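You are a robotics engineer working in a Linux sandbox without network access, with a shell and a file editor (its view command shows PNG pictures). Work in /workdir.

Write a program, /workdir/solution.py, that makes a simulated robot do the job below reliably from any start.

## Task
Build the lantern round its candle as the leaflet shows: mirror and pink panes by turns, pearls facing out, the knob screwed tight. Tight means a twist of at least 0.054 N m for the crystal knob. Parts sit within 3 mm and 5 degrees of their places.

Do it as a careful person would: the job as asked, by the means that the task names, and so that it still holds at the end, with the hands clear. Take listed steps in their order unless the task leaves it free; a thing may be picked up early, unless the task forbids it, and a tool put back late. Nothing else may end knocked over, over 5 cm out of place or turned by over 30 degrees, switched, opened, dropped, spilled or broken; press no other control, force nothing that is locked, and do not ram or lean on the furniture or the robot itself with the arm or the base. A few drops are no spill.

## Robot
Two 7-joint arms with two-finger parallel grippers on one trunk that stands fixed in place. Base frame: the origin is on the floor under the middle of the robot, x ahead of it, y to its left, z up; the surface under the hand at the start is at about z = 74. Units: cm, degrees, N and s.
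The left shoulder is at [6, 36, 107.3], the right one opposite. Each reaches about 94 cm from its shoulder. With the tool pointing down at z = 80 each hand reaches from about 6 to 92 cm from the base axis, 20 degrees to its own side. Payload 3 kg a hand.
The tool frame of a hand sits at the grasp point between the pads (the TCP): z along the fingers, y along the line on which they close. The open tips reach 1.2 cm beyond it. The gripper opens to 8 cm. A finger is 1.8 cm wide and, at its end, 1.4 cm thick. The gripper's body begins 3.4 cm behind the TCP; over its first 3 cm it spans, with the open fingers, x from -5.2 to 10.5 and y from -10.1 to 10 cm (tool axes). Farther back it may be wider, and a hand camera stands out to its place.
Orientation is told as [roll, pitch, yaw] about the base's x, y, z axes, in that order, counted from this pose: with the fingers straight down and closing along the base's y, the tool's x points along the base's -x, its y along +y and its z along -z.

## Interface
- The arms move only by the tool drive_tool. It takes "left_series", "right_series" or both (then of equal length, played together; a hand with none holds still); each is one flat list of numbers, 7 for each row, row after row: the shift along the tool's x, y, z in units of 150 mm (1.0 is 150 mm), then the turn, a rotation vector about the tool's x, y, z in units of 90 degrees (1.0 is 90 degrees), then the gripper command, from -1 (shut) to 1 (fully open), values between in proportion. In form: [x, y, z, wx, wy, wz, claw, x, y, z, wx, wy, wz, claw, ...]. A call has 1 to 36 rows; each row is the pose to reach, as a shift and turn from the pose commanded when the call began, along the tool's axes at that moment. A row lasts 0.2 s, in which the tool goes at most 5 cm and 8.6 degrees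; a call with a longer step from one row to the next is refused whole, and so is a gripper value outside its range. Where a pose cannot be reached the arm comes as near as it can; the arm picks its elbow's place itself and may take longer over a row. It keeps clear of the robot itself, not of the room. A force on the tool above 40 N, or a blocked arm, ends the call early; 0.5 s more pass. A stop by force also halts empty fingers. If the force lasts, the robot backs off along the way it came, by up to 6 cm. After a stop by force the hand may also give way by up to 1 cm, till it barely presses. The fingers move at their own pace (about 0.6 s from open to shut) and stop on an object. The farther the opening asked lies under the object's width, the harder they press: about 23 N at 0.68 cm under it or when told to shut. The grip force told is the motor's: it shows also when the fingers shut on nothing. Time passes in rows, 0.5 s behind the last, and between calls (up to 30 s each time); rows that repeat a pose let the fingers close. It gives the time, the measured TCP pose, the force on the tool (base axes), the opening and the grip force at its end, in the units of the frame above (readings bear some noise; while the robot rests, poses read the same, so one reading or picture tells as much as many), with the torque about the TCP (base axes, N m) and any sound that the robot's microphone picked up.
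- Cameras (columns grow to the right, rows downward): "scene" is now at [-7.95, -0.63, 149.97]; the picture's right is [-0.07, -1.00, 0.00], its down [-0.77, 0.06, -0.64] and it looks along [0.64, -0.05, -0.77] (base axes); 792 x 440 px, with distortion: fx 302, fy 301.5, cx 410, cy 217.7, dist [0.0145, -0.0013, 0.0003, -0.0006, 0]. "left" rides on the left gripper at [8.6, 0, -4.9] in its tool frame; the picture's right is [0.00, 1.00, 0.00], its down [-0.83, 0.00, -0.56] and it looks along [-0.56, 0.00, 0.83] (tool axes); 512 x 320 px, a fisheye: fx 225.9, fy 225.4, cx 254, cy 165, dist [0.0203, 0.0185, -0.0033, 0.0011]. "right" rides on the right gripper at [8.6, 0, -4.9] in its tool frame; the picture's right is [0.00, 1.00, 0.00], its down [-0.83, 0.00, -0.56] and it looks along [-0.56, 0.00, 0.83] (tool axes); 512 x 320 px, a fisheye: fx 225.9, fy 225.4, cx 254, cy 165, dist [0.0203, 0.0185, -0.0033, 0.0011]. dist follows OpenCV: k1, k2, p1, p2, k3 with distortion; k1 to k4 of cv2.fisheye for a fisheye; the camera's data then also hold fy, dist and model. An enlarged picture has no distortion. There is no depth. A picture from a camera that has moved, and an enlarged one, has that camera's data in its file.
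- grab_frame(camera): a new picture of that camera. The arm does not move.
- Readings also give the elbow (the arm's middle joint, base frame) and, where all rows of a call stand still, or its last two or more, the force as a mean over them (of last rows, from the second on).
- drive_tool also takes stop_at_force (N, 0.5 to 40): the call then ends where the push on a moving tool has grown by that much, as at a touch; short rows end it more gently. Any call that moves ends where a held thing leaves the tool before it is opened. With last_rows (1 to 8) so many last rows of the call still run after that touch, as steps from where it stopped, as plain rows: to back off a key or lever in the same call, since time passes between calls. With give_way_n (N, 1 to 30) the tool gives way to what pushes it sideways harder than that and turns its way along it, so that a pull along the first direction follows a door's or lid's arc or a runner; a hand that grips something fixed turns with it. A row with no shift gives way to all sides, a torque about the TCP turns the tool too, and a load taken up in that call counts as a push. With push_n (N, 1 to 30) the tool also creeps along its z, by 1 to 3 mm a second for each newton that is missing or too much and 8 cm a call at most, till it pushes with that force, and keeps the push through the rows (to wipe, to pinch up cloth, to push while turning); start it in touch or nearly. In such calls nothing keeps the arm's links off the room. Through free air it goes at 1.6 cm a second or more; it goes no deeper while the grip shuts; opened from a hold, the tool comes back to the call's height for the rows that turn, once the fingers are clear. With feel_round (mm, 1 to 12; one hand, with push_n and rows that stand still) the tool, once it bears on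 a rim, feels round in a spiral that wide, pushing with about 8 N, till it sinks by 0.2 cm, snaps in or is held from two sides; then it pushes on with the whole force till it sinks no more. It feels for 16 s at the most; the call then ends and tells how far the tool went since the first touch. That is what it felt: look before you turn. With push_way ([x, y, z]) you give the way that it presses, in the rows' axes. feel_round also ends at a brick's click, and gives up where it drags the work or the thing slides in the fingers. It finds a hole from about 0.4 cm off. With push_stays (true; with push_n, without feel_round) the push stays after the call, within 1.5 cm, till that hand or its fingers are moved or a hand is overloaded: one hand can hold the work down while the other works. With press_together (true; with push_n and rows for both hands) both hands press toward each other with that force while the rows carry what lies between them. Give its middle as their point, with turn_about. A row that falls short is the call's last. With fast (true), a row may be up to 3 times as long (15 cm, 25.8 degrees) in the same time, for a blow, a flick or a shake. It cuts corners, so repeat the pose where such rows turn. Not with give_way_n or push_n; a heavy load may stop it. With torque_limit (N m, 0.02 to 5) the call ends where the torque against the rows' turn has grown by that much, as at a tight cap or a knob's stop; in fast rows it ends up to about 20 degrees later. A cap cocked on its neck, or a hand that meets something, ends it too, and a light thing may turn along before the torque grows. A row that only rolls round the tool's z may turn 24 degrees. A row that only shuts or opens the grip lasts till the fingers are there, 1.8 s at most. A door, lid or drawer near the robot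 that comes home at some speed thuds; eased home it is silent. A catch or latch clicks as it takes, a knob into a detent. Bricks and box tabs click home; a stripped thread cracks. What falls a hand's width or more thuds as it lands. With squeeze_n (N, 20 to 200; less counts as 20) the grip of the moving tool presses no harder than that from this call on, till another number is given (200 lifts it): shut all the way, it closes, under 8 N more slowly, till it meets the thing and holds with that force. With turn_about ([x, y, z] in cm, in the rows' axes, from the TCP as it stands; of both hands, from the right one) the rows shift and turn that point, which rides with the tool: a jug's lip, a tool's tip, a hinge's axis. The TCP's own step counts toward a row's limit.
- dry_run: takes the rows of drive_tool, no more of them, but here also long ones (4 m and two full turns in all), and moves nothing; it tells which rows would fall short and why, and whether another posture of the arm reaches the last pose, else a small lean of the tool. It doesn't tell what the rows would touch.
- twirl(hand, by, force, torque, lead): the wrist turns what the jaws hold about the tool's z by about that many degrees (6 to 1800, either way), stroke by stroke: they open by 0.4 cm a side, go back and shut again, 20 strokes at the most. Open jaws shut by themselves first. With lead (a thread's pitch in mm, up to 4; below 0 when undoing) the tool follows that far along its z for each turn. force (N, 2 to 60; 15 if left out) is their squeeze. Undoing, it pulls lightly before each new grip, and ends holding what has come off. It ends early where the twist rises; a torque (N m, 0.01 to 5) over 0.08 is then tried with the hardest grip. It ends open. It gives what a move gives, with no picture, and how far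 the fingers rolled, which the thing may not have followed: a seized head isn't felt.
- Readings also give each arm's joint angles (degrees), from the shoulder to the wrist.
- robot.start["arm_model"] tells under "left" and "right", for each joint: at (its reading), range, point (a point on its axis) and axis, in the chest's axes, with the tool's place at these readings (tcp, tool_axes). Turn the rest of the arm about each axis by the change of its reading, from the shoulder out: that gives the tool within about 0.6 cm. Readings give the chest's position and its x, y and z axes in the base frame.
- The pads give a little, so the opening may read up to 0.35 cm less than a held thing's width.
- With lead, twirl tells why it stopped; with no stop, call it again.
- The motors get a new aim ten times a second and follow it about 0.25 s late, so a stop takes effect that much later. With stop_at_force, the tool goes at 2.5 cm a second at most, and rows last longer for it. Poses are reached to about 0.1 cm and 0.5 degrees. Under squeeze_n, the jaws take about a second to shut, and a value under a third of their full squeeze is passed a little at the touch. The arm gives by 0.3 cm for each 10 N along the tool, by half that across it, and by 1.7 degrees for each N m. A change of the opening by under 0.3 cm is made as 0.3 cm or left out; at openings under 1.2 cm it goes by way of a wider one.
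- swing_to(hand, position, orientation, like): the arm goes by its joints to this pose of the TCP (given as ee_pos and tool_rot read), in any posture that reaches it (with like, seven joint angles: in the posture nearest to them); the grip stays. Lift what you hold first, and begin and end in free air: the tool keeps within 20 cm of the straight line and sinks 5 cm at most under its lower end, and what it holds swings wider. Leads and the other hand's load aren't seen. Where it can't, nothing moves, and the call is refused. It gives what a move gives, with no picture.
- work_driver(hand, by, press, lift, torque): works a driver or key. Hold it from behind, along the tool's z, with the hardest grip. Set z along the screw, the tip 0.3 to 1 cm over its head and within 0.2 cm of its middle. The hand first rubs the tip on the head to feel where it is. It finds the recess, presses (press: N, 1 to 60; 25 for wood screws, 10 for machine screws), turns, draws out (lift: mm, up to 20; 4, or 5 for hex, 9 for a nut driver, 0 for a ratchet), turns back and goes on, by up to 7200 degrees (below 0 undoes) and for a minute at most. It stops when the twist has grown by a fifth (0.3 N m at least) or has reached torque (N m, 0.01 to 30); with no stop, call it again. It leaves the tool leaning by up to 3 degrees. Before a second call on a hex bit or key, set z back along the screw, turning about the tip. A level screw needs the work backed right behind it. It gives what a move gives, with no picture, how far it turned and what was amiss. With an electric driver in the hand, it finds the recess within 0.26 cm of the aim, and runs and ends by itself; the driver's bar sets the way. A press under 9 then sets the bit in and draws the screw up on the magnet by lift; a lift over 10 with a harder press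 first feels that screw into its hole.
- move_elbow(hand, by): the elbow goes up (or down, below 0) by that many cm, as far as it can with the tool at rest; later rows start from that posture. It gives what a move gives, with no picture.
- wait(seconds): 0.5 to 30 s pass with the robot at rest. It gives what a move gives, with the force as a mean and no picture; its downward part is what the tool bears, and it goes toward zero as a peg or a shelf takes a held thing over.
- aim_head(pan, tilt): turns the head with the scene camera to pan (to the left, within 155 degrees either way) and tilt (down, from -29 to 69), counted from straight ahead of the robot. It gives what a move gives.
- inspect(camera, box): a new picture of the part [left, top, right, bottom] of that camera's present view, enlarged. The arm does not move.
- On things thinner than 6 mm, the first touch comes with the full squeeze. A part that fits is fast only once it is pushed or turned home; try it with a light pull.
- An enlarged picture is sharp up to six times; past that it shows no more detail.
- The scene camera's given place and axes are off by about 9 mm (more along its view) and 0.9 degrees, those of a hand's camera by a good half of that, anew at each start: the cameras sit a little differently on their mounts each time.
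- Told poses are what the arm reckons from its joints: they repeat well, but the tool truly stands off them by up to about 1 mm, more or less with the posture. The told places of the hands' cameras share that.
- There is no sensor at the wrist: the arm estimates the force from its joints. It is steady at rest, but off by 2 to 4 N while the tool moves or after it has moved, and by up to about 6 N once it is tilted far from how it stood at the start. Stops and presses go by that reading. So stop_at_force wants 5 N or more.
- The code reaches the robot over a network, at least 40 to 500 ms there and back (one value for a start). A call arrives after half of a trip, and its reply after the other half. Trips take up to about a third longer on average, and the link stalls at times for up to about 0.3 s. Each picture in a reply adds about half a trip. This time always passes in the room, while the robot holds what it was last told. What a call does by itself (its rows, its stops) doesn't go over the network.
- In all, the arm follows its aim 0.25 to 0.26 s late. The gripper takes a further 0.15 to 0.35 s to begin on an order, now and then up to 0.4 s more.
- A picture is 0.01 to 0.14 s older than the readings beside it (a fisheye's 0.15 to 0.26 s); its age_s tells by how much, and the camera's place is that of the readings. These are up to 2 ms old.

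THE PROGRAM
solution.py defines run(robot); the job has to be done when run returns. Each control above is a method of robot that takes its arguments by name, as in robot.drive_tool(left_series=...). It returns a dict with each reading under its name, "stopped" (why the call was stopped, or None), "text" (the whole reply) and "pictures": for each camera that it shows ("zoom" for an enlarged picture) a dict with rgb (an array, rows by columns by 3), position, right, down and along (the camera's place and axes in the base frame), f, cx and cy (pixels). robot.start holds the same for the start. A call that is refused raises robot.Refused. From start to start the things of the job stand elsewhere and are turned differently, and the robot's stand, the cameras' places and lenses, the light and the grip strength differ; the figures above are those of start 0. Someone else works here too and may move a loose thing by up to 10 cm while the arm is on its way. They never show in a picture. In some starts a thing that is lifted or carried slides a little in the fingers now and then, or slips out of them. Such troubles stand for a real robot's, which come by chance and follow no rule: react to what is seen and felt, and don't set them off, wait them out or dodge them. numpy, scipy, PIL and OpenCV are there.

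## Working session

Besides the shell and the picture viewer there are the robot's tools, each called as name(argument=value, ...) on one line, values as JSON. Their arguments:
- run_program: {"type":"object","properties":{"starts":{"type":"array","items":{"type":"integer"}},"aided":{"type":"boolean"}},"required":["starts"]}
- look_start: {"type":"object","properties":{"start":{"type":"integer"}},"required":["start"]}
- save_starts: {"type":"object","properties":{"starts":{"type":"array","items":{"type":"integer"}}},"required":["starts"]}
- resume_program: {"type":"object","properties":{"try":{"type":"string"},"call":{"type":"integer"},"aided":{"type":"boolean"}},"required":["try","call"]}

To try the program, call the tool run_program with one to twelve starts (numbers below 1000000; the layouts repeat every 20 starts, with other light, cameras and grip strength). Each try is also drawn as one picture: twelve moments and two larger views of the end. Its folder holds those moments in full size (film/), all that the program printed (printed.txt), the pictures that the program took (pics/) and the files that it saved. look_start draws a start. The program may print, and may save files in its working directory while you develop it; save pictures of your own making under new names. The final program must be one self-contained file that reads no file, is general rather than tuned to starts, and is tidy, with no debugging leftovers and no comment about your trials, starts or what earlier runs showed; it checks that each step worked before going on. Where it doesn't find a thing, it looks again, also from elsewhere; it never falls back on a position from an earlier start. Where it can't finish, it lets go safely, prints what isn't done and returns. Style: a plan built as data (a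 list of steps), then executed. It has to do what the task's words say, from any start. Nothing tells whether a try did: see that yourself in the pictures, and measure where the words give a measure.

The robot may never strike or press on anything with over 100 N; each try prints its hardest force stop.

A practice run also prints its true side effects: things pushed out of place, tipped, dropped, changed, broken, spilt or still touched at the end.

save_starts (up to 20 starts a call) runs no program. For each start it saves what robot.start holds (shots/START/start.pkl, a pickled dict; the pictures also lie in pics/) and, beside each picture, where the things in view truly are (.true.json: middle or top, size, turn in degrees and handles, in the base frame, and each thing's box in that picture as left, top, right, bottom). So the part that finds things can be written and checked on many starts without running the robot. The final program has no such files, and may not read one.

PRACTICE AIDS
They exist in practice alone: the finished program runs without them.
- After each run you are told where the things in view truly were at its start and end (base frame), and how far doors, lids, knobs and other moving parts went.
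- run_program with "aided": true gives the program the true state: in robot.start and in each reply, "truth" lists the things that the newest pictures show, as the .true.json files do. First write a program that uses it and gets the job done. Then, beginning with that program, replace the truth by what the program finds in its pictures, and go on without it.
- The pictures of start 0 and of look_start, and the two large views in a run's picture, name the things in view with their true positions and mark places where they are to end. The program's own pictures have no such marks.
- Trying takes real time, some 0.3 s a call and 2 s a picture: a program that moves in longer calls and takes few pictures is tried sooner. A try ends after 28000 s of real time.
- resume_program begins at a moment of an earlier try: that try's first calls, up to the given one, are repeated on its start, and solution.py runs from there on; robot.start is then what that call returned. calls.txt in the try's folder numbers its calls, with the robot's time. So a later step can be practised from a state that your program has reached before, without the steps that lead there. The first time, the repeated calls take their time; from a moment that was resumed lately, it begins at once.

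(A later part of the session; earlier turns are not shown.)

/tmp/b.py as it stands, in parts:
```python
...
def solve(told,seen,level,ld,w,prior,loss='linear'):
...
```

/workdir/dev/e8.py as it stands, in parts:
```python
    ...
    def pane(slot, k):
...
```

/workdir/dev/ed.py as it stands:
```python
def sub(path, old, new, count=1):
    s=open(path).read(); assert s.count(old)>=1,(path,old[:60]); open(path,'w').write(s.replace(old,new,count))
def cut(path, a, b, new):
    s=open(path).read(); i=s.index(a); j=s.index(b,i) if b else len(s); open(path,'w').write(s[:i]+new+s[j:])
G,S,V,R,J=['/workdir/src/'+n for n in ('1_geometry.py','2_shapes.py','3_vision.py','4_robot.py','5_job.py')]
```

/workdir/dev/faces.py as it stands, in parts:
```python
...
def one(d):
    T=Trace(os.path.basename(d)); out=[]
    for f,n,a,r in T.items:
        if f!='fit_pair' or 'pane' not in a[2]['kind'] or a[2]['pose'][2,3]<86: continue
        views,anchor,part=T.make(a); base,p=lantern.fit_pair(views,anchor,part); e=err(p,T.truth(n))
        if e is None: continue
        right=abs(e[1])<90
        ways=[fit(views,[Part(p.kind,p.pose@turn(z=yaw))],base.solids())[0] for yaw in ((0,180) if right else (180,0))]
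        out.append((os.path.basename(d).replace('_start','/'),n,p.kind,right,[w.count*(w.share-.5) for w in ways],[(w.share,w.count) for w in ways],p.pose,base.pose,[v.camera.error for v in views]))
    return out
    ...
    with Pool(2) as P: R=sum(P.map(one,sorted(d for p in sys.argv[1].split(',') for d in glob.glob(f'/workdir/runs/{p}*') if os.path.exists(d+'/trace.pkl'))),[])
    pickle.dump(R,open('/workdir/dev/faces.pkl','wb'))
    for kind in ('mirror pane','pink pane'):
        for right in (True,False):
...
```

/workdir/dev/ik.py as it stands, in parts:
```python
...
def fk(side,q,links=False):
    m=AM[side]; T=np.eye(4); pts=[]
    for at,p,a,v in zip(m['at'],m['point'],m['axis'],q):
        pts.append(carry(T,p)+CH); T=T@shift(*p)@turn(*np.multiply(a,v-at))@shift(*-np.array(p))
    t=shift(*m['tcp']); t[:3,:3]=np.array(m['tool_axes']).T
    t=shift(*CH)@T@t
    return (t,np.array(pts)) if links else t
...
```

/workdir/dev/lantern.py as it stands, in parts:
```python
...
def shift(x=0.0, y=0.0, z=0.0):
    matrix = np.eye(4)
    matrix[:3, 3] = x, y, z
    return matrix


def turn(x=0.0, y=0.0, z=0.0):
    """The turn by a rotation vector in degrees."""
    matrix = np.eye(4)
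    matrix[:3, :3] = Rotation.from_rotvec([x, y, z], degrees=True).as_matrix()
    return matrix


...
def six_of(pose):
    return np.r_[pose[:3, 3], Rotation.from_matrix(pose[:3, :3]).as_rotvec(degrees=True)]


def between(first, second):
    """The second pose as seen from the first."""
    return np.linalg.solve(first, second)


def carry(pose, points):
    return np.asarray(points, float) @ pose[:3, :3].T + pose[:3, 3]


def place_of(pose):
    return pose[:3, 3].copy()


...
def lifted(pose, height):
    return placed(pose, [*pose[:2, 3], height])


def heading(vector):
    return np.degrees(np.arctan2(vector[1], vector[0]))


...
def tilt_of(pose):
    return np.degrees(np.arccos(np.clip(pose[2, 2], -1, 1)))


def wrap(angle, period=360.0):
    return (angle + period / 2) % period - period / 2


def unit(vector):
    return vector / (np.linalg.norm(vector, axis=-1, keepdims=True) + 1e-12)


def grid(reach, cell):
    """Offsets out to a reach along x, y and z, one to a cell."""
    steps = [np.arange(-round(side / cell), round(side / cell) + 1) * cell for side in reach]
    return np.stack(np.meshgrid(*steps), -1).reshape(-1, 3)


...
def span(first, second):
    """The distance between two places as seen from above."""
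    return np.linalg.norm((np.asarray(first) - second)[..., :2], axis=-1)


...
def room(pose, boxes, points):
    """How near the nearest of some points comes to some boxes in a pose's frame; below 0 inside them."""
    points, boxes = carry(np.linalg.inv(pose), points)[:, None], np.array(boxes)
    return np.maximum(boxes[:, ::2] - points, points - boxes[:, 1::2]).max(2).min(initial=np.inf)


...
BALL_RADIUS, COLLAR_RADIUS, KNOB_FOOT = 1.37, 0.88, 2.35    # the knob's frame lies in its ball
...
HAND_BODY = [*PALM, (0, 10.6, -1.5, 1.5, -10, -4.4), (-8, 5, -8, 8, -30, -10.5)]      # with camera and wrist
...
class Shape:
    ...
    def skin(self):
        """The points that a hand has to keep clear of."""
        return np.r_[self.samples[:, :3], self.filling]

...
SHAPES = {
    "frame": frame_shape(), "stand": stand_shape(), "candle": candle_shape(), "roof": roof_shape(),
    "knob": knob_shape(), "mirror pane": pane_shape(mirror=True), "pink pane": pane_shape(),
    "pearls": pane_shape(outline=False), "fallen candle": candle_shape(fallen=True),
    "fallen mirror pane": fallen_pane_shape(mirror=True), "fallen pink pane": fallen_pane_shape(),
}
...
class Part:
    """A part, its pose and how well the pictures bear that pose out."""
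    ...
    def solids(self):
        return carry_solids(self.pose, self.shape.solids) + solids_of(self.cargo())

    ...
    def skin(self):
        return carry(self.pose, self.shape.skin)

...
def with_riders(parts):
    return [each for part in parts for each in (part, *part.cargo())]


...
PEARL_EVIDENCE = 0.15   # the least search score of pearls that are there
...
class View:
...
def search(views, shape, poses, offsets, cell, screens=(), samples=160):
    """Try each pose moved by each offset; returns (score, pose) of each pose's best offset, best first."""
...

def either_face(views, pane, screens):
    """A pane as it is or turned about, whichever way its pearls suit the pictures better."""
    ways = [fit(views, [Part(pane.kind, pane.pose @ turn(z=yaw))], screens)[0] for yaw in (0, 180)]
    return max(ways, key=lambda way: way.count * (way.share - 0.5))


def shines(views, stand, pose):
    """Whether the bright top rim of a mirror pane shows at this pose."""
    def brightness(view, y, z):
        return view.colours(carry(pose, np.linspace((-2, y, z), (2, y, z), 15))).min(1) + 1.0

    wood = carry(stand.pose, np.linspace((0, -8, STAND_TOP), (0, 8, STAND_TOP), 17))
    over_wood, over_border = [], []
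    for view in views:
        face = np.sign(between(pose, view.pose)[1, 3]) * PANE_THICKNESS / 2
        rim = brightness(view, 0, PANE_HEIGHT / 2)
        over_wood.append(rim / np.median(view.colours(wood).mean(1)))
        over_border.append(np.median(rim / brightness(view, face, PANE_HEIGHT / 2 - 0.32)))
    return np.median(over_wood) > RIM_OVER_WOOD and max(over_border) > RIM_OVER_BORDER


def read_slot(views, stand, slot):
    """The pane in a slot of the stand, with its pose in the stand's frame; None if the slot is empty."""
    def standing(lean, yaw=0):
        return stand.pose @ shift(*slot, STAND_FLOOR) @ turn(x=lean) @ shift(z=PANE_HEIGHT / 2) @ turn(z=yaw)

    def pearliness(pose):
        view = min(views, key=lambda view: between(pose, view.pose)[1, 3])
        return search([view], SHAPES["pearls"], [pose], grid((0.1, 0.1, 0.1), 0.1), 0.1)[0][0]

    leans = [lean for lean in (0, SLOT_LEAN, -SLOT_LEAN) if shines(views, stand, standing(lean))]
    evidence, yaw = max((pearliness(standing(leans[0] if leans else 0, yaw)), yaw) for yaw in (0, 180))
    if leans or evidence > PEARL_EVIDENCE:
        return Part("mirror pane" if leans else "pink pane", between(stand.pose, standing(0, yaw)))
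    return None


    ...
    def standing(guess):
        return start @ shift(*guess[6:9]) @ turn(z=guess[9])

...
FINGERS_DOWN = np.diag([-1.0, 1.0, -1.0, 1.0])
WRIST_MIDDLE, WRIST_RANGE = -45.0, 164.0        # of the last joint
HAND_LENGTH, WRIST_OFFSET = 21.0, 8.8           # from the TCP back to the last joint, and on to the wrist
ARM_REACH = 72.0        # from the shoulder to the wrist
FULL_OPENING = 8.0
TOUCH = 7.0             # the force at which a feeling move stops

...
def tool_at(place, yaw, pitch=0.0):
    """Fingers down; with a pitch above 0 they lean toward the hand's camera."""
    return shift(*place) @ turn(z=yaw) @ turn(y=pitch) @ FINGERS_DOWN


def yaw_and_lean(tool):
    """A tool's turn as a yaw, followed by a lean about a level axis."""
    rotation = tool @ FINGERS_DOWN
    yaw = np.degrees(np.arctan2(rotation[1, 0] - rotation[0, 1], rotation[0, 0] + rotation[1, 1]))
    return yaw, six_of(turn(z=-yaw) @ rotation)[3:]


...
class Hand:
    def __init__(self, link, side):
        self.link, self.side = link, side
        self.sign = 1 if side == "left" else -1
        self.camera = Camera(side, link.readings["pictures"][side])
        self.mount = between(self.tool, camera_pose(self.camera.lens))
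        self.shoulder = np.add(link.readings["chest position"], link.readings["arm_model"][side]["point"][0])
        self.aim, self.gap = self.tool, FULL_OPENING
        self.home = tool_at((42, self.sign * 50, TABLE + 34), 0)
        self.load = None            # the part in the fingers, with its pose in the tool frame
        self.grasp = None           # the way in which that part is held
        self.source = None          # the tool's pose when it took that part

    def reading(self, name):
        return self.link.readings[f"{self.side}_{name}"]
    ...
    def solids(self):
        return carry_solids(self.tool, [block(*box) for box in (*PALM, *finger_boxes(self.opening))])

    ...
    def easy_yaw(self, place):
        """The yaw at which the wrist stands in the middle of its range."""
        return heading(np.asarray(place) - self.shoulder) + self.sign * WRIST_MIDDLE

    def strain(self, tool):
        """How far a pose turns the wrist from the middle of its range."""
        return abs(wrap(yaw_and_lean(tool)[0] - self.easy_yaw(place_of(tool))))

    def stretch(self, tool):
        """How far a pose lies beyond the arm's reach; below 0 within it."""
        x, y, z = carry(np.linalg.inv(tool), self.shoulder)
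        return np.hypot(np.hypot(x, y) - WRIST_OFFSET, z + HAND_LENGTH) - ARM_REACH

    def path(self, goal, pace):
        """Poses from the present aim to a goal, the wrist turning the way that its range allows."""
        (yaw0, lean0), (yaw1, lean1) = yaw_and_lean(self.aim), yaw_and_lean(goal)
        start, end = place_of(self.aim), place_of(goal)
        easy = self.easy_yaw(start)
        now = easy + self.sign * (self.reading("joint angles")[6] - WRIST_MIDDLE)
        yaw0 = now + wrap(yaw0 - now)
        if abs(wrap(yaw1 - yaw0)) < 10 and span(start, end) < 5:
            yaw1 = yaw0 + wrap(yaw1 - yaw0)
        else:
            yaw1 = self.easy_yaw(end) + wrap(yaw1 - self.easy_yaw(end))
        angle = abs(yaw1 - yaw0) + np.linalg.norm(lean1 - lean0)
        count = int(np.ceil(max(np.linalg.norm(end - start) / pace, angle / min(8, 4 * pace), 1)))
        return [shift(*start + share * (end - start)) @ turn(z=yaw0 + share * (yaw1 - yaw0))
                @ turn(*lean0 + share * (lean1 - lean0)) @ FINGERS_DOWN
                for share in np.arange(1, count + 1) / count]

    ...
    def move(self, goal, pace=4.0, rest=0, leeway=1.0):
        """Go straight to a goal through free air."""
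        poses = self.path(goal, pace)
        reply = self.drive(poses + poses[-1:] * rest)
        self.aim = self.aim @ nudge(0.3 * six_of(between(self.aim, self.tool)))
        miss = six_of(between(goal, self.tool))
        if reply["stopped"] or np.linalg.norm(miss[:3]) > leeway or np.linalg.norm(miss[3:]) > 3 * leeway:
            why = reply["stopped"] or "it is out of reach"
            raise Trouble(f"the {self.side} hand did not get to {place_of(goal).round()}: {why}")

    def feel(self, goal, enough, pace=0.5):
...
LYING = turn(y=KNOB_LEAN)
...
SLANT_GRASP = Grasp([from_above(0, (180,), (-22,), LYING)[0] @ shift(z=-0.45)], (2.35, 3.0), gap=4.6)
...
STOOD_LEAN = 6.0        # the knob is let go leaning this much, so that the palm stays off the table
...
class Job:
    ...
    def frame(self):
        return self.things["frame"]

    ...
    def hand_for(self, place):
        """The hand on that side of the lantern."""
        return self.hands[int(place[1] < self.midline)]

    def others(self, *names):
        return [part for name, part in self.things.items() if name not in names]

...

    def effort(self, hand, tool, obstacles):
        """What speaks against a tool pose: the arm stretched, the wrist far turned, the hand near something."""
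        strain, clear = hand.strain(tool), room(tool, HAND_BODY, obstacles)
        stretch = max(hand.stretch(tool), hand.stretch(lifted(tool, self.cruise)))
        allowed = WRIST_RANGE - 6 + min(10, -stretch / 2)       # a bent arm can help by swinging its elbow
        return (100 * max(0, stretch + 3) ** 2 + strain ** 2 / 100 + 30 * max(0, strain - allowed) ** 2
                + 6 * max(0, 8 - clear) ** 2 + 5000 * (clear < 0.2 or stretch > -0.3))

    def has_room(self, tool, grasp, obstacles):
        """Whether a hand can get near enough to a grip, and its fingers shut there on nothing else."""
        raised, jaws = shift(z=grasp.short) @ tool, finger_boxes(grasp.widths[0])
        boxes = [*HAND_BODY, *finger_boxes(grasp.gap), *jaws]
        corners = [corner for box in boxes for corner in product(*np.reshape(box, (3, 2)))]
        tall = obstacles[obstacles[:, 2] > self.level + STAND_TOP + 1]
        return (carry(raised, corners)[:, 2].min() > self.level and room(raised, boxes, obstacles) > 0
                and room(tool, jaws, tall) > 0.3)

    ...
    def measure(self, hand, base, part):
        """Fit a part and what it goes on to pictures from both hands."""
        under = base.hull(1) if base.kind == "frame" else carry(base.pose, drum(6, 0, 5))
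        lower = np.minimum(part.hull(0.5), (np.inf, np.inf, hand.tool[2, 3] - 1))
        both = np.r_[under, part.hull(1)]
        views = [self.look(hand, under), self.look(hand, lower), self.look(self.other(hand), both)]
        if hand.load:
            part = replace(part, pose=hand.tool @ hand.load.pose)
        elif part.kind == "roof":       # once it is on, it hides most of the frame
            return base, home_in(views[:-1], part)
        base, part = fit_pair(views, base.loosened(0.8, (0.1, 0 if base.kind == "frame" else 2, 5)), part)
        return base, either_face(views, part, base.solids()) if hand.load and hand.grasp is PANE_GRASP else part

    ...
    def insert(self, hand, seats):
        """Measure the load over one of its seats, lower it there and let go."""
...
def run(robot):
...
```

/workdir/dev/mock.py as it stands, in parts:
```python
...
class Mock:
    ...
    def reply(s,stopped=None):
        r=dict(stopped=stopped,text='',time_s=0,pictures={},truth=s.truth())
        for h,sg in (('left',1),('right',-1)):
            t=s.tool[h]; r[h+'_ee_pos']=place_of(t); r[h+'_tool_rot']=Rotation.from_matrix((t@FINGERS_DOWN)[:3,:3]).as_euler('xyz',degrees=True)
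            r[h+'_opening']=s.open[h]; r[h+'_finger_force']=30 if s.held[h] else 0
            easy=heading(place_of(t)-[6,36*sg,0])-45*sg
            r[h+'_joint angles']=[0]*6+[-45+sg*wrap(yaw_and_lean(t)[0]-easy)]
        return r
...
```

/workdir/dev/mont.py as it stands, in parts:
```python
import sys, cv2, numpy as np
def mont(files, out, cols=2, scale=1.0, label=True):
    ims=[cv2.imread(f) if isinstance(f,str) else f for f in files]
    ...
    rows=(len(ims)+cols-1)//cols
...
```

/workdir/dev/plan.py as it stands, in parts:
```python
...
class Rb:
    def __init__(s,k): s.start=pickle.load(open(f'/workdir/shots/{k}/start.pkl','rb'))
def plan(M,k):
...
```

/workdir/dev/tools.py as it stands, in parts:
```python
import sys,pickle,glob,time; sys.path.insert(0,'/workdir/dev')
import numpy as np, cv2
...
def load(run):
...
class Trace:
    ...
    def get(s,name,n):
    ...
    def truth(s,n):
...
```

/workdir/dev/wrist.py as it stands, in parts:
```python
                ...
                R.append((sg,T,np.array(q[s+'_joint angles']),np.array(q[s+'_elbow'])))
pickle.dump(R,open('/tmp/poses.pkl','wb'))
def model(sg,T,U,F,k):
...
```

View /workdir/m.png

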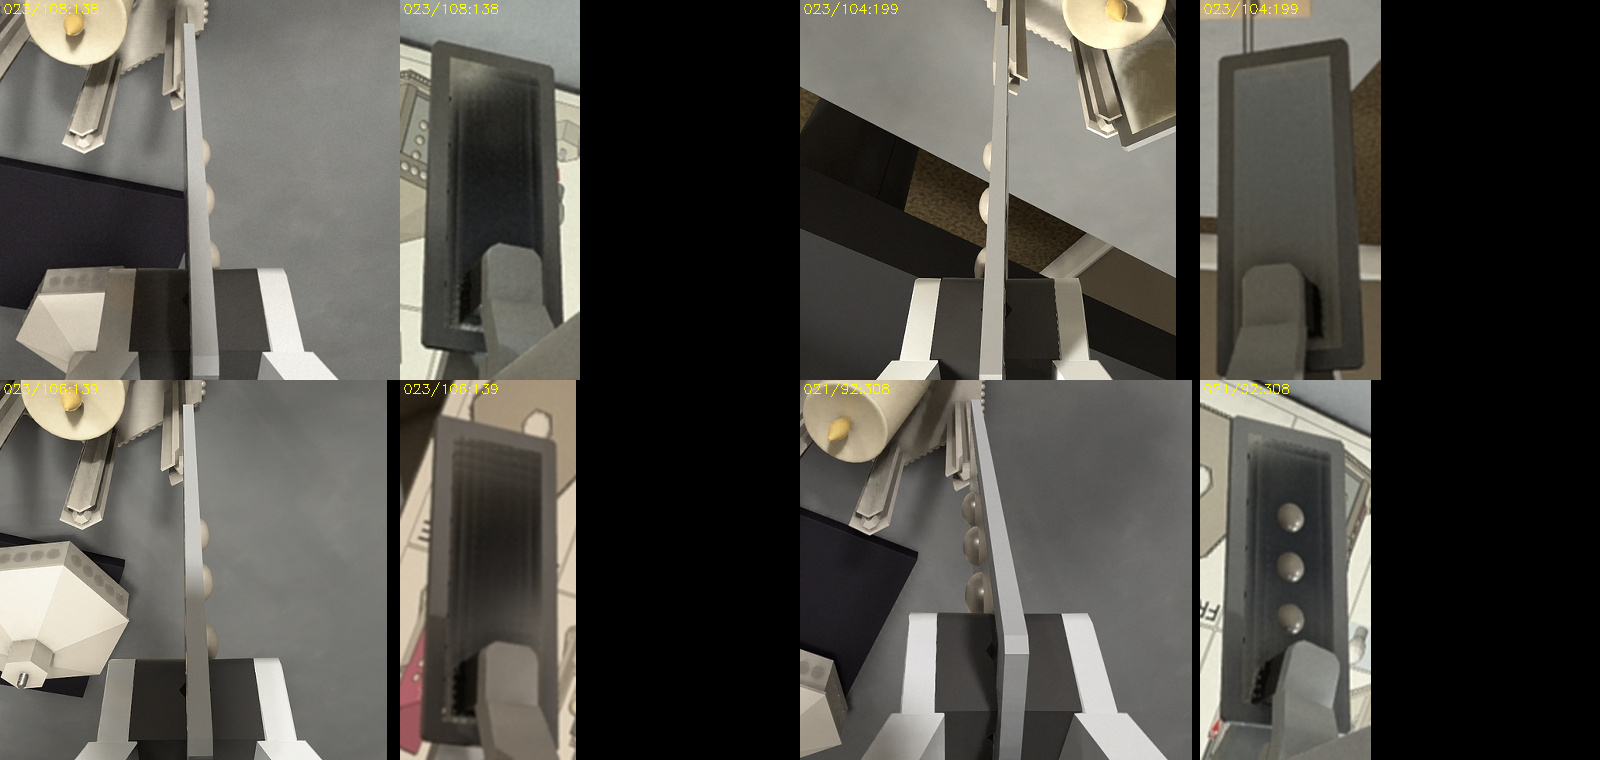

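```bash
cd /workdir && cat > dev/faces2.py <<'EOF'
import sys,os; sys.path.insert(0,'/workdir/dev')
from tools import *
from multiprocessing import Pool
R=pickle.load(open('/workdir/dev/faces.pkl','rb'))
def one(run):
    T=Trace(run.replace('/','_start')); out=[]
    for r in [r for r in R if r[0]==run]:
        (views,a,p),_=T.get('fit_pair',r[1]); views[-1].camera=copy(views[-1].camera); views[-1].camera.error=r[8][-1]
        pose=r[6] if r[3] else r[6]@turn(z=180)     # true way
        o=[o for o in T.truth(r[1]) if o['name']==r[2]]; o=min(o,key=lambda o:np.linalg.norm(o['centre']-pose[:3,3]))
        if o['tilt']>90: pose=pose@turn(z=180)
        facing=between(pose,views[-1].pose)[1,3]<0
        sc=[[search([v],SHAPES['pearls'],[pose@turn(z=y)],grid((0.1,0.1,0.1),0.1),0.1)[0][0] for y in (0,180)] for v in views[1:]]
        out.append((run,r[1],r[2],facing,sc,r[4],o['tilt']))
    return out
with Pool(2) as P: O=sum(P.map(one,sorted({r[0] for r in R})),[])
for kind in ('mirror pane','pink pane'):
    for facing in (True,False):
        A=np.array([np.ravel(o[4]) for o in O if o[2]==kind and o[3]==facing])
        print(kind,'facing' if facing else 'away',len(A),'holder true,false | observer true,false | diffs'); A=np.c_[A,A[:,0]-A[:,1],A[:,2]-A[:,3]]; print(np.percentile(A,[0,10,50,90,100],axis=0))
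for o in O:
    if o[6]>90 or o[0]=='021/92' and o[1]==308: print(o)
EOF
timeout 560 python3 dev/faces2.py
```

```text
mirror pane facing 17 holder true,false | observer true,false | diffs
[[ 0.12  0.    0.11  0.04 -0.13 -0.09]
 [ 0.16  0.07  0.21  0.22 -0.1  -0.08]
 [ 0.4   0.25  0.33  0.35  0.13 -0.04]
 [ 0.51  0.34  0.53  0.49  0.38  0.19]
 [ 0.6   0.36  0.59  0.52  0.53  0.26]]
mirror pane away 28 holder true,false | observer true,false | diffs
[[ 0.12  0.09 -0.    0.   -0.26 -0.  ]
 [ 0.18  0.2   0.    0.   -0.14 -0.  ]
 [ 0.34  0.31  0.    0.    0.06  0.  ]
 [ 0.47  0.43  0.    0.    0.19  0.  ]
 [ 0.54  0.45  0.02  0.    0.25  0.02]]
pink pane facing 25 holder true,false | observer true,false | diffs
[[0.28 0.18 0.24 0.02 0.05 0.01]
 [0.31 0.21 0.35 0.04 0.07 0.03]
 [0.44 0.28 0.46 0.21 0.14 0.19]
 [0.54 0.35 0.56 0.46 0.22 0.44]
 [0.57 0.41 0.58 0.54 0.23 0.49]]
pink pane away 14 holder true,false | observer true,false | diffs
[[ 0.26  0.1   0.15  0.12  0.08 -0.01]
 [ 0.31  0.12  0.52  0.25  0.1  -0.01]
 [ 0.41  0.21  0.59  0.57  0.17  0.01]
 [ 0.46  0.32  0.6   0.61  0.27  0.03]
 [ 0.51  0.35  0.61  0.62  0.29  0.42]]
('021/84', 244, 'mirror pane', np.False_, [[np.float64(0.1299394965171814), np.float64(0.20256571471691132)], [np.float64(0.0015457228291779757), np.float64(0.0008288586977869272)]], [np.float64(98.0), np.float64(157.50000000000003)], 180)
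('021/88', 238, 'mirror pane', np.True_, [[np.float64(0.23049920797348022), np.float64(0.29256919026374817)], [np.float64(0.10844285041093826), np.float64(0.041315920650959015)]], [np.float64(101.00000000000001), np.float64(129.99999999999997)], 180)
('021/89', 486, 'pink pane', np.False_, [[np.float64(0.45904263854026794), np.float64(0.3281579911708832)], [np.float64(0.5391532182693481), np.float64(0.12403340637683868)]], [np.float64(8.999999999999975), np.float64(129.0)], 180)
('021/92', 308, 'mirror pane', np.True_, [[np.float64(0.2904539406299591), np.float64(0.3598846197128296)], [np.float64(0.5145818591117859), np.float64(0.3529132902622223)]], [np.float64(137.0), np.float64(203.0)], 180)
```

```bash
cd /workdir && python3 - <<'EOF'
import sys; sys.path.insert(0,'dev')
from ed import *
cut(V,'def either_face(','def shines(','''def pearliness(view, pose):
    """How well a picture shows the pearls of a pane at about this pose."""
    return search([view], SHAPES["pearls"], [pose], grid((0.1, 0.1, 0.1), 0.1), 0.1)[0][0]


def either_face(views, pane):
    """A pane as it is or turned about, whichever way the pictures show its pearls; the last one shows a face."""
    front, back = sorted((pane.pose, pane.pose @ turn(z=180)), key=lambda pose: between(pose, views[-1].pose)[1, 3])
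    if pane.kind == "mirror pane":      # from behind it shows none
        facing = pearliness(views[-1], front) > PEARL_EVIDENCE / 2
    else:
        facing = sum(pearliness(view, front) - pearliness(view, back) for view in views) > 0
    return replace(pane, pose=front if facing else back)


''')
cut(V,'    def pearliness(pose):','    leans = [','''    def evidence_at(pose):
        return pearliness(min(views, key=lambda view: between(pose, view.pose)[1, 3]), pose)

''')
sub(V,'max((pearliness(standing(leans[0]','max((evidence_at(standing(leans[0]')
sub(J,'either_face(views, part, base.solids())','either_face(views[1:], part)')
sub(R,'''ARM_REACH = 72.0        # from the shoulder to the wrist
''','''ARM_REACH = 72.0        # from the shoulder to the wrist
LIMB = 40.0             # about, from the shoulder or the last joint to the line of the forearm at the elbow
''')
cut(R,'    def strain(self, tool):','    def stretch(','''    def elbow(self, tool):
        """About where the elbow stands for a pose, in the tool's frame."""
        arm = carry(tool, -HAND_LENGTH * Z) - self.shoulder
        rise = np.sqrt(max(0, LIMB ** 2 - arm @ arm / 4)) * unit(np.cross(np.cross(arm, Z), arm))
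        return carry(np.linalg.inv(tool), self.shoulder + arm / 2 + rise)

    def strain(self, tool):
        """How far a pose turns the wrist from the middle of its range."""
        return abs(wrap(self.sign * heading(self.elbow(tool)) - WRIST_MIDDLE))

''')
EOF
cat src/*.py > dev/lantern.py; cat > /tmp/w.py <<'EOF'
import sys; sys.path.insert(0,'/workdir/dev')
from ik import *
class Rb:
    def __init__(s,k): s.start=pickle.load(open(f'/workdir/shots/{k}/start.pkl','rb'))
job=Job(Rb(0)); R=pickle.load(open('/tmp/poses.pkl','rb')); A=[]
for sg,T,j,e in R:
    h=job.hands[sg<0]
    A.append((abs(j[2])>40,abs(j[6]+45),h.strain(T),abs(wrap(yaw_and_lean(T)[0] - h.easy_yaw(place_of(T)))),180-tilt_of(T),span(h.elbow(T),0),j[5],j[4]))
A=np.array(A,float); B=A[(A[:,0]==0)&(A[:,1]>110)]
for lo,hi in ((0,5),(5,18),(18,90)):
    C=B[(B[:,4]>=lo)&(B[:,4]<hi)]; print(lo,hi,len(C),'new',np.percentile(C[:,2]-C[:,1],[0,5,50,95,100]),'old',np.percentile(C[:,3]-C[:,1],[0,5,50,95,100]))
for lo,hi in ((0,4),(4,8),(8,12),(12,16),(16,20),(20,30)):
    C=A[(A[:,5]>=lo)&(A[:,5]<hi)]; print('off',lo,hi,len(C),'j6',np.percentile(C[:,6],[0,50,100]) if len(C) else '','odd',(np.abs(C[:,7])>60).mean())
EOF
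python3 /tmp/w.py; cat dev/plan.py | head -60
```

```text
0 5 294 new [-31.53  -7.85   0.91  13.23  17.97] old [-31.15  -7.68   0.86  13.08  18.03]
5 18 5 new [-3.63 -3.42 -0.33  1.05  1.35] old [-5.26 -5.2  -1.37 -0.22  0.06]
18 90 44 new [-15.07  -7.07  -2.42  13.21  14.19] old [-94.31 -93.98 -25.64 -17.85 -15.76]
off 0 4 0 j6  odd nan
off 4 8 26 j6 [-32.8    9.75  28.  ] odd 0.9230769230769231
off 8 12 52 j6 [-18.5    7.05  69.  ] odd 0.46153846153846156
off 12 16 95 j6 [ 7.8 14.1 72. ] odd 0.1368421052631579
off 16 20 153 j6 [13.6 20.5 52.4] odd 0.06535947712418301
off 20 30 851 j6 [17.9 33.4 86.3] odd 0.004700352526439483
"""planning only: which hand/pane/grip per side on each layout (new source against old/src_017)"""
import sys,json,glob,pickle,types,time; sys.path.insert(0,'/workdir/dev')
import numpy as np, lantern as NEW
OLD=types.ModuleType('old'); sys.modules['old']=OLD; exec(''.join(open(f).read() for f in sorted(glob.glob('/workdir/old/src_017/*.py'))),OLD.__dict__)
from lantern import *
class Rb:
    def __init__(s,k): s.start=pickle.load(open(f'/workdir/shots/{k}/start.pkl','rb'))
def plan(M,k):
    P=M.Part; new=M is NEW
    T=json.load(open(glob.glob(f'/workdir/shots/{k}/pics/*scene*.true.json')[0]))['things']; D={o['name']:o for o in T}
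    at=lambda n,z:shift(*D[n]['centre'][:2],z)@turn(z=D[n]['yaw'])
    job=M.Job(Rb(k)); job.things={'frame':P('frame',at('lantern frame',74))}
    job.number_sides(heading(job.frame.place-job.hands[0].shoulder)-30); out=[]
    def do(parts,seats,kind):
        goals=[job.frame.pose@s for s in seats]; t0=time.time()
        if new: hand,part,_,grip=job.choose(parts,[M.FITTING[kind].grasp],goals)
        else: hand,part,grip=job.choose(parts,M.HANDLING[kind].grips,goals)
        t=part.pose@grip; g=min((g@grip for g in goals),key=hand.strain)
        out.append(f'{hand.side[0]}{180-tilt_of(grip):.0f} {hand.strain(t):3.0f}/{hand.strain(g):3.0f} {max(hand.stretch(lifted(p,98)) for p in (t,g)):3.0f}')
        job.things['frame']=replace(job.frame,riders=(*job.frame.riders,P(kind,seats[0])))
        return part
    do([P('candle',at('pillar candle',75+3.575*new))],[shift(z=1.2+3.575*new)@turn(z=y) for y in range(0,360,60)],'candle')
    job.things['stand']=P('stand',at('pane stand',74),riders=tuple(P('mirror pane' if x<0 else 'pink pane',shift(x,y,5.9)) for x,y in STAND_SLOTS))
    for kind,side in [('mirror pane',s) for s in (1,5,3)]+[('pink pane',s) for s in (0,2,4)]:
        part=do([p for p in job.things['stand'].cargo() if p.kind==kind],[turn(z=30+60*side)@shift(GROOVE,0,6.5)@turn(z=90)],kind)
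        s=job.things['stand']; job.things['stand']=replace(s,riders=tuple(r for r in s.riders if apart(s.pose@r.pose,part.pose)[0]>1))
    do([P('roof',at('lantern roof',77.8))],[shift(z=12)@turn(z=y) for y in range(0,360,60)],'roof')
    do([P('knob',at('pillar candle',77.35))],[shift(z=18.95)@turn(z=y) for y in range(0,360,30)],'knob')
    return out
for k in range(20):
    t0=time.time(); a=plan(NEW,k); t1=time.time(); b=plan(OLD,k)
    print(k,f'{t1-t0:.1f}s',' | '.join(f'{i}: {y} -> {x}' for i,(x,y) in enumerate(zip(a,b)) if x!=y))/tmp/w.py:13: RuntimeWarning: Mean of empty slice.
  C=A[(A[:,5]>=lo)&(A[:,5]<hi)]; print('off',lo,hi,len(C),'j6',np.percentile(C[:,6],[0,50,100]) if len(C) else '','odd',(np.abs(C[:,7])>60).mean())
numpy/_core/_methods.py:144: RuntimeWarning: invalid value encountered in scalar divide
  ret = ret.dtype.type(ret / rcount)
```

```bash
cd /workdir && python3 - <<'EOF'
import sys; sys.path.insert(0,'dev')
from ed import *
cut(J,'    def effort(self','    def has_room','''    def effort(self, hand, tool, obstacles):
        """What speaks against a tool pose: a stretched arm, a wrist far turned or straight, things near the hand."""
        strain, clear = hand.strain(tool), room(tool, HAND_BODY, obstacles)
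        stretch = max(hand.stretch(tool), hand.stretch(lifted(tool, self.cruise)))
        allowed = WRIST_RANGE - 6 + min(10, -stretch / 2)       # a bent arm can help by swinging its elbow
        return (100 * max(0, stretch + 3) ** 2 + strain ** 2 / 100 + 30 * max(0, strain - allowed) ** 2
                + 20 * max(0, 16 - span(hand.elbow(tool), 0)) ** 2 + 6 * max(0, 8 - clear) ** 2
                + 5000 * (clear < 0.2 or stretch > -0.3) + 2500 * hand.has_missed(tool))

''')
sub(R,'''        self.source = None          # the tool's pose when it took that part
''','''        self.source = None          # the tool's pose when it took that part
        self.missed = []            # the poses that the arm has failed to reach
''')
sub(R,'''    def path(self, goal, pace):''','''    def has_missed(self, tool):
        """Whether the arm has failed to reach this pose, or its like at another height."""
        return any(span(place_of(pose), place_of(tool)) < 3 and np.linalg.norm(six_of(between(pose, tool))[3:]) < 35
                   for pose in self.missed)

    def path(self, goal, pace):''')
sub(R,'''            why = reply["stopped"] or "it is out of reach"
''','''            why = reply["stopped"] or "it is out of reach"
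            self.missed += [] if reply["stopped"] else [goal]
''')
EOF
cat src/*.py > dev/lantern.py; cat > dev/ready.py <<'EOF'
import sys,json; sys.path.insert(0,'/workdir/dev')
from ik import *
class Rb:
    def __init__(s,k): s.start=pickle.load(open(f'/workdir/shots/{k}/start.pkl','rb'))
for k in range(20):
    T=json.load(open(glob.glob(f'/workdir/shots/{k}/pics/*scene*.true.json')[0]))['things']; D={o['name']:o for o in T}
    at=lambda n,z:shift(*D[n]['centre'][:2],z)@turn(z=D[n]['yaw'])
    job=Job(Rb(k)); job.things={'frame':Part('frame',at('lantern frame',74),riders=(Part('roof',shift(z=12)),Part('knob',shift(z=18)))),'stand':Part('stand',at('pane stand',74))}
    job.frame.riders=job.frame.riders[:1]
    c=np.array([*D['pillar candle']['centre'][:2],75]); hand=job.hand_for(c); grip=SLANT_GRASP.tools[0]
    lying=lambda yaw: shift(*c + 1.3 * Z) @ turn(z=yaw) @ LYING
    stood=lambda yaw: shift(*c + (KNOB_FOOT + 0.05) * Z) @ turn(z=yaw) @ turn(y=STOOD_LEAN)
    near=np.vstack([p.skin() for p in with_riders(job.others())]); out=[]
    for again in range(2):
        cost=lambda yaw:sum(job.effort(hand,p(yaw)@grip,near) for p in (lying,stood))
        y=min(range(0,360,10),key=cost); a,b=lying(y)@grip,stood(y)@grip
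        out.append(f'yaw {wrap(y-heading(c-hand.shoulder)):4.0f} cost {cost(y):4.0f} off {span(hand.elbow(a),0):2.0f}/{span(hand.elbow(b),0):2.0f} strain {hand.strain(a):3.0f}/{hand.strain(b):3.0f} clear {room(a,HAND_BODY,near):2.0f}/{room(b,HAND_BODY,near):2.0f} str {hand.stretch(b):3.0f}')
        hand.missed.append(a)
    print(f'{k:2d} tilt {D["crystal knob"]["tilt"]:2d} d {span(c,hand.shoulder):.0f} frame at {wrap(heading(job.frame.place-c)-heading(c-hand.shoulder)):.0f}/{span(c,job.frame.place):.0f}',' || '.join(out))
EOF
python3 dev/ready.py; python3 dev/plan.py 2>&1 | cut -c1-220
```

```text
 0 tilt 80 d 38 frame at 43/25 yaw  -51 cost  155 off 25/32 strain 113/ 49 clear  8/ 8 str -45 || yaw  -11 cost  266 off 28/37 strain 130/ 51 clear  5/ 8 str -46
 1 tilt 80 d 46 frame at 46/23 yaw  -46 cost  179 off 30/31 strain 110/ 38 clear  6/ 6 str -39 || yaw   14 cost  311 off 32/33 strain 143/ 43 clear  4/10 str -40
 2 tilt 80 d 37 frame at 84/30 yaw  -45 cost  167 off 25/33 strain 116/ 53 clear 10/ 7 str -46 || yaw   -5 cost  200 off 28/38 strain 133/ 48 clear 14/14 str -45
 3 tilt 80 d 50 frame at 55/23 yaw  -40 cost  197 off 32/30 strain 112/ 36 clear  6/ 6 str -37 || yaw  -80 cost  332 off 27/34 strain  91/ 19 clear  6/ 2 str -29
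 4 tilt 80 d 40 frame at 62/25 yaw  -48 cost  154 off 27/32 strain 113/ 47 clear  8/ 7 str -44 || yaw   -8 cost  209 off 29/37 strain 131/ 49 clear  7/ 7 str -43
 5 tilt  0 d 49 frame at 54/20 yaw  -28 cost  454 off 33/30 strain 119/ 42 clear  3/ 3 str -38 || yaw   32 cost  529 off 33/30 strain 154/ 49 clear  1/ 9 str -38
 6 tilt 80 d 52 frame at 26/25 yaw  -77 cost   92 off 28/34 strain  89/ 16 clear  7/ 7 str -27 || yaw  -37 cost  174 off 34/29 strain 112/ 34 clear  6/ 7 str -34
 7 tilt 80 d 35 frame at 23/25 yaw  -80 cost  146 off 19/32 strain 110/ 39 clear  7/ 7 str -41 || yaw  -40 cost  225 off 25/34 strain 119/ 58 clear  5/ 7 str -48
 8 tilt 80 d 45 frame at 61/22 yaw  -29 cost  245 off 31/32 strain 119/ 46 clear  5/ 5 str -41 || yaw   11 cost  384 off 32/34 strain 141/ 43 clear  3/ 7 str -40
 9 tilt  0 d 46 frame at 66/29 yaw  -61 cost  118 off 28/31 strain 102/ 30 clear 10/ 7 str -36 || yaw  -21 cost  173 off 32/32 strain 123/ 46 clear 12/12 str -40
10 tilt 80 d 42 frame at 50/23 yaw  -38 cost  187 off 29/32 strain 116/ 48 clear  6/ 6 str -43 || yaw    2 cost  316 off 30/36 strain 136/ 44 clear  4/ 9 str -41
11 tilt  0 d 35 frame at 35/23 yaw  -59 cost  184 off 22/32 strain 114/ 50 clear  6/ 6 str -46 || yaw  -19 cost  318 off 26/38 strain 128/ 58 clear  4/ 7 str -49
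12 tilt 80 d 36 frame at 48/21 yaw  -35 cost  373 off 25/34 strain 121/ 58 clear  4/ 4 str -48 || yaw   25 cost  377 off 26/36 strain 145/ 32 clear  3/10 str -48
13 tilt  0 d 57 frame at 45/24 yaw  -49 cost  128 off 34/29 strain 102/ 20 clear  7/ 7 str -29 || yaw  -89 cost  277 off 28/37 strain  79/  9 clear  6/ 2 str -19
14 tilt  0 d 51 frame at 55/24 yaw  -47 cost  150 off 32/30 strain 107/ 30 clear  7/ 7 str -34 || yaw   -7 cost  284 off 35/30 strain 131/ 44 clear  4/ 7 str -35
15 tilt 80 d 41 frame at 50/20 yaw   29 cost  484 off 29/34 strain 149/ 38 clear  2/ 9 str -45 || yaw  -31 cost  490 off 28/34 strain 120/ 52 clear  3/ 3 str -45
16 tilt  0 d 51 frame at 41/28 yaw  -72 cost   91 off 29/33 strain  93/ 19 clear  9/ 9 str -29 || yaw  -32 cost  148 off 34/29 strain 115/ 38 clear 10/10 str -36
17 tilt 80 d 43 frame at 55/23 yaw  -35 cost  212 off 29/32 strain 117/ 48 clear  6/ 6 str -43 || yaw   25 cost  320 off 30/34 strain 148/ 40 clear  4/11 str -43
18 tilt 80 d 47 frame at 43/23 yaw  -57 cost  194 off 29/31 strain 104/ 32 clear  6/ 6 str -37 || yaw   13 cost  322 off 32/33 strain 142/ 44 clear  4/10 str -39
19 tilt 80 d 50 frame at 49/31 yaw  -78 cost   87 off 27/34 strain  91/ 19 clear 10/ 8 str -29 || yaw  -38 cost  140 off 33/30 strain 112/ 37 clear 14/14 str -36
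0 1.3s 7: r0  51/ 26 -21 -> r0   9/ 26 -21
1 1.4s 1: l0  35/161 -10 -> l0 145/ 19 -10
2 1.1s 8: r0   6/  7 -29 -> r28 111/  8 -39
3 1.2s 
4 1.4s 
5 1.3s 
6 1.2s 
7 1.5s 6: l0  43/ 24 -24 -> l14   0/ 29 -19 | 8: r0   1/  3 -21 -> l0  17/ 11 -17
8 1.5s 0: r0   5/ 25 -20 -> r0  10/ 25 -20 | 8: r0   5/  5 -20 -> r0  10/  5 -20
9 1.2s 
10 1.3s 
11 1.4s 8: r0   3/  1 -24 -> r28 120/  1 -34
12 1.3s 8: r0  21/ 10 -27 -> r28 114/ 26 -37
13 1.2s 
14 1.1s 2: l14  35/ 95  -3 -> l14  54/103  -3 | 4: l14  29/152  -0 -> r14   7/161  -3 | 5: l0  27/ 90  -7 -> l0  29/ 90  -7 | 6: l0  25/ 37  -4 -> l0  27/ 37  -4
15 1.4s 
16 1.2s 1: r0  10/148  -0 -> l14 156/ 11  -3 | 3: l0  39/ 63  -7 -> l0  38/ 63  -7
17 1.3s 8: r0   7/ 13 -20 -> r0   8/ 13 -20
18 1.3s 8: r0   8/  8 -15 -> r0   7/  8 -15
19 1.1s 1: l0  31/161 -12 -> l0 149/ 19 -12
```

```bash
cd /workdir && cat > dev/ready2.py <<'EOF'
import sys,json; sys.path.insert(0,'/workdir/dev')
from ik import *
from multiprocessing import Pool
class Rb:
    def __init__(s,k): s.start=pickle.load(open(f'/workdir/shots/{k}/start.pkl','rb'))
M=AM['right']; PT=np.array(M['point']); AX=np.array(M['axis']); AT=np.array(M['at']); LO,HI=np.array(M['range']).T
T0=shift(*M['tcp']); T0[:3,:3]=np.array(M['tool_axes']).T
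def fkj(q):
    R=np.eye(3); t=CH.copy(); P=[]; A=[]
    Rs=Rotation.from_rotvec(AX*(q-AT)[:,None],degrees=True).as_matrix()
    for p,a,r in zip(PT,AX,Rs):
        P.append(R@p+t); A.append(R@a); t=t+R@(p-r@p); R=R@r
    T=np.eye(4); T[:3,:3]=R; T[:3,3]=t; T=T@T0; P=np.array(P); A=np.array(A)
    return T,np.r_[np.cross(A,T[:3,3]-P).T/30,A.T]
def track(q,goal):
    for _ in range(8):
        T,Jm=fkj(q); e=np.r_[(goal[:3,3]-T[:3,3])/30,Rotation.from_matrix(goal[:3,:3]@T[:3,:3].T).as_rotvec()]
        if np.linalg.norm(e)<2e-3: break
        q=q+np.clip(np.degrees(Jm.T@np.linalg.solve(Jm@Jm.T+1e-4*np.eye(6),e)),-20,20)
    return q
def glide(q,a,b):
    (y0,l0),(y1,l1)=yaw_and_lean(a),yaw_and_lean(b); out=[]
    n=int(max(np.linalg.norm(place_of(a)-place_of(b))/3,np.linalg.norm(l1-l0)/6,1))+1
    for s in np.arange(1,n+1)/n:
        q=track(q,shift(*place_of(a)*(1-s)+s*place_of(b))@turn(z=y0+s*wrap(y1-y0))@turn(*l0+s*(l1-l0))@FINGERS_DOWN); out.append(q)
    return out
def one(k):
    T=json.load(open(glob.glob(f'/workdir/shots/{k}/pics/*scene*.true.json')[0]))['things']; D={o['name']:o for o in T}
    at=lambda n,z:shift(*D[n]['centre'][:2],z)@turn(z=D[n]['yaw'])
    job=Job(Rb(k)); job.things={'frame':Part('frame',at('lantern frame',74),riders=(Part('roof',shift(z=12)),))}
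    c=np.array([*D['pillar candle']['centre'][:2],75]); hand=job.hand_for(c); grip=SLANT_GRASP.tools[0]
    near=np.vstack([p.skin() for p in with_riders(job.others())]); out=[]; hd=heading(c-hand.shoulder)
    for rel in range(-90,200,20):
        y=hd+rel+180
        a=shift(*c + 1.3 * Z) @ turn(z=y) @ LYING@grip; b=shift(*c + (KNOB_FOOT + 0.05) * Z) @ turn(z=y) @ turn(y=STOOD_LEAN)@grip
        top=tool_at((*c[:2],103),hd+rel); q=np.array([hd,-20,0,145,0,55,-rel*1.0]); q=track(track(q,top),top)
        way=[top,lifted(a,98),a,shift(z=3)@a,shift(z=5)@b,b,b@shift(z=-3.5),lifted(b@shift(z=-3.5),97),top]; Q=[q]
        for u,v in zip(way,way[1:]): Q+=glide(Q[-1],u,v)
        Q=np.array(Q); m=np.minimum(Q-LO,HI-Q).min(0); j=m.argmin(); cl=min(room(p,HAND_BODY,near) for p in (a,b))
        out.append(f'{m[j]:3.0f}j{j+1}{"!" if cl<2 else "." if cl<4 else " "}{"o" if np.abs(Q[:,2]).max()>60 else " "}')
    return f'{k:2d} t{D["crystal knob"]["tilt"]:2d} d{span(c,hand.shoulder):.0f} '+' '.join(out)
print('tool yaw   '+' '.join(f'{r:7d}' for r in range(-90,200,20)))
with Pool(2) as P: print('\n'.join(P.map(one,range(20))))
EOF
python3 dev/ready2.py
```

```text
tool yaw       -90     -70     -50     -30     -10      10      30      50      70      90     110     130     150     170     190
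 0 t80 d38 -35j7 o -31j7 o -24j7 o -46j3 o -10j6.  -10j6!  -62j1!o   8j4!o   6j1!o  -3j1.o -10j1 o -11j1 o -13j6 o -162j7 o -49j6 o
 1 t80 d46 -22j7.o -16j7 o -12j7    -9j7    -9j7.   17j4!   20j4!   24j4!   28j4!o  10j1!o   6j1 o   5j1 o  -8j6 o -156j7.  -36j6. 
 2 t80 d37 -36j7 o -32j7 o -24j7 o -49j1 o -11j6   -11j6   -38j3 o   7j4.o  11j4!o   6j3!o  -1j3!o  -3j3 o -13j6 o -132j7 o -51j6 o
 3 t80 d50 -17j7.o  -9j7.   -4j7    -2j7     8j6     8j6!   26j4!   30j4!   34j4!   37j4!o  14j1.o  12j1 o  -4j6 o -138j7   -31j6. 
 4 t80 d40 -31j7 o -27j7 o -22j7 o  -9j7 o -46j3 o -66j1.o   8j4!o  12j4!o   2j1!o  -6j1!o -11j1.o -11j1 o -12j6 o -161j7 o -46j6 o
 5 t 0 d49 -18j7!o -11j7!o  -6j7!   -4j7.    4j6!    4j6!   25j4!   29j4!   33j4!o  35j4!o  13j1!o  12j1!o  -5j6.o -139j7!  -32j6! 
 6 t80 d52 -13j7 o  -4j7     4j7    10j7    18j6!   18j6!   31j4!   35j4!   39j4.   42j4 o  20j1 o  16j1 o  -2j6 o -27j6 o -27j6.o
 7 t80 d35 -39j7 o -35j7 o -23j7 o -33j3.o -12j6!o -12j6!o -68j1!o   3j4!o -14j1.o -27j1 o -38j1 o -42j1 o -27j1 o -123j7 o -54j6.o
 8 t80 d45 -23j7.o -18j7.o -14j7.   -9j7    -8j7    15j4.   18j4!   22j4!   26j4!o  15j1!o  11j1!o  10j1.o  -8j6 o -158j7   -37j6. 
 9 t 0 d46 -22j7 o -16j7 o -12j7    -8j7   -109j6 o -105j6 o  20j4.   24j4!   28j4!o  15j1!o  11j1 o  10j1 o  -7j6 o -155j7   -36j6  
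10 t80 d42 -28j7.o -24j7.o -19j7 o -11j7 o  -3j7.    9j4!   12j4!o  16j4!o  20j4!o  -3j1!o  -7j1.o  -7j1 o -11j6 o -162j7 o -43j6.o
11 t 0 d35 -40j7.o -35j7 o -22j7 o -32j3.o -13j6!o -13j6!o -45j1!o   2j4!o   7j4!o  -7j1.o -18j1 o -23j1 o -15j4.o -119j7.o -54j6.o
12 t80 d36 -38j7!o -34j7.o -24j7.o -35j3.o -11j6!  -11j6!  -45j1!o   4j4!o   9j4!o  -1j1!o -11j1.o -15j1.o -13j6.o -127j7!o -53j6!o
13 t 0 d57  -7j7.    4j7    16j7    32j2    24j6.   24j6!   32j2!   40j2!   45j2!   47j2.   43j2 o  28j6 o   2j6 o -21j6.o -21j6 o
14 t 0 d51 -15j7.o  -7j7.   -0j7     3j7    15j6    15j6.   29j4!   33j4!   37j4!   40j4!o  33j1.o  21j4 o  -3j6 o -29j6 o -29j6.o
15 t80 d41 -31j7!o -26j7!o -21j7.o -10j7.o -46j3!o -69j1!o   9j4!o  13j4!o  -2j1!o  -9j1!o -13j1!o -14j1.o -12j6.o -163j7!o -45j6!o
16 t 0 d51 -15j7 o  -7j7    -0j7     2j7    14j6    14j6!   29j4!   32j4!   37j4!   39j4 o  27j1 o  21j4 o  -3j6 o -29j6 o -29j6 o
17 t80 d43 -27j7.o -23j7.o -19j7 o -11j7 o  -3j7    10j4!   13j4!o  17j4!o  21j4!o   2j1!o  -2j1.o  -3j1 o -10j6 o -162j7 o -42j6.o
18 t80 d47 -21j7.o -15j7 o -11j7    -8j7   -108j6!o -108j6!o  21j4!   24j4!   29j4!o  15j1!o   6j1 o   5j1 o  -7j6 o -154j7.  -36j6. 
19 t80 d50 -16j7 o  -9j7    -3j7    -1j7     9j6    10j6    27j4!   30j4!   35j4!   37j4 o  16j1 o  14j1 o  -4j6 o -138j7   -32j6  
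```

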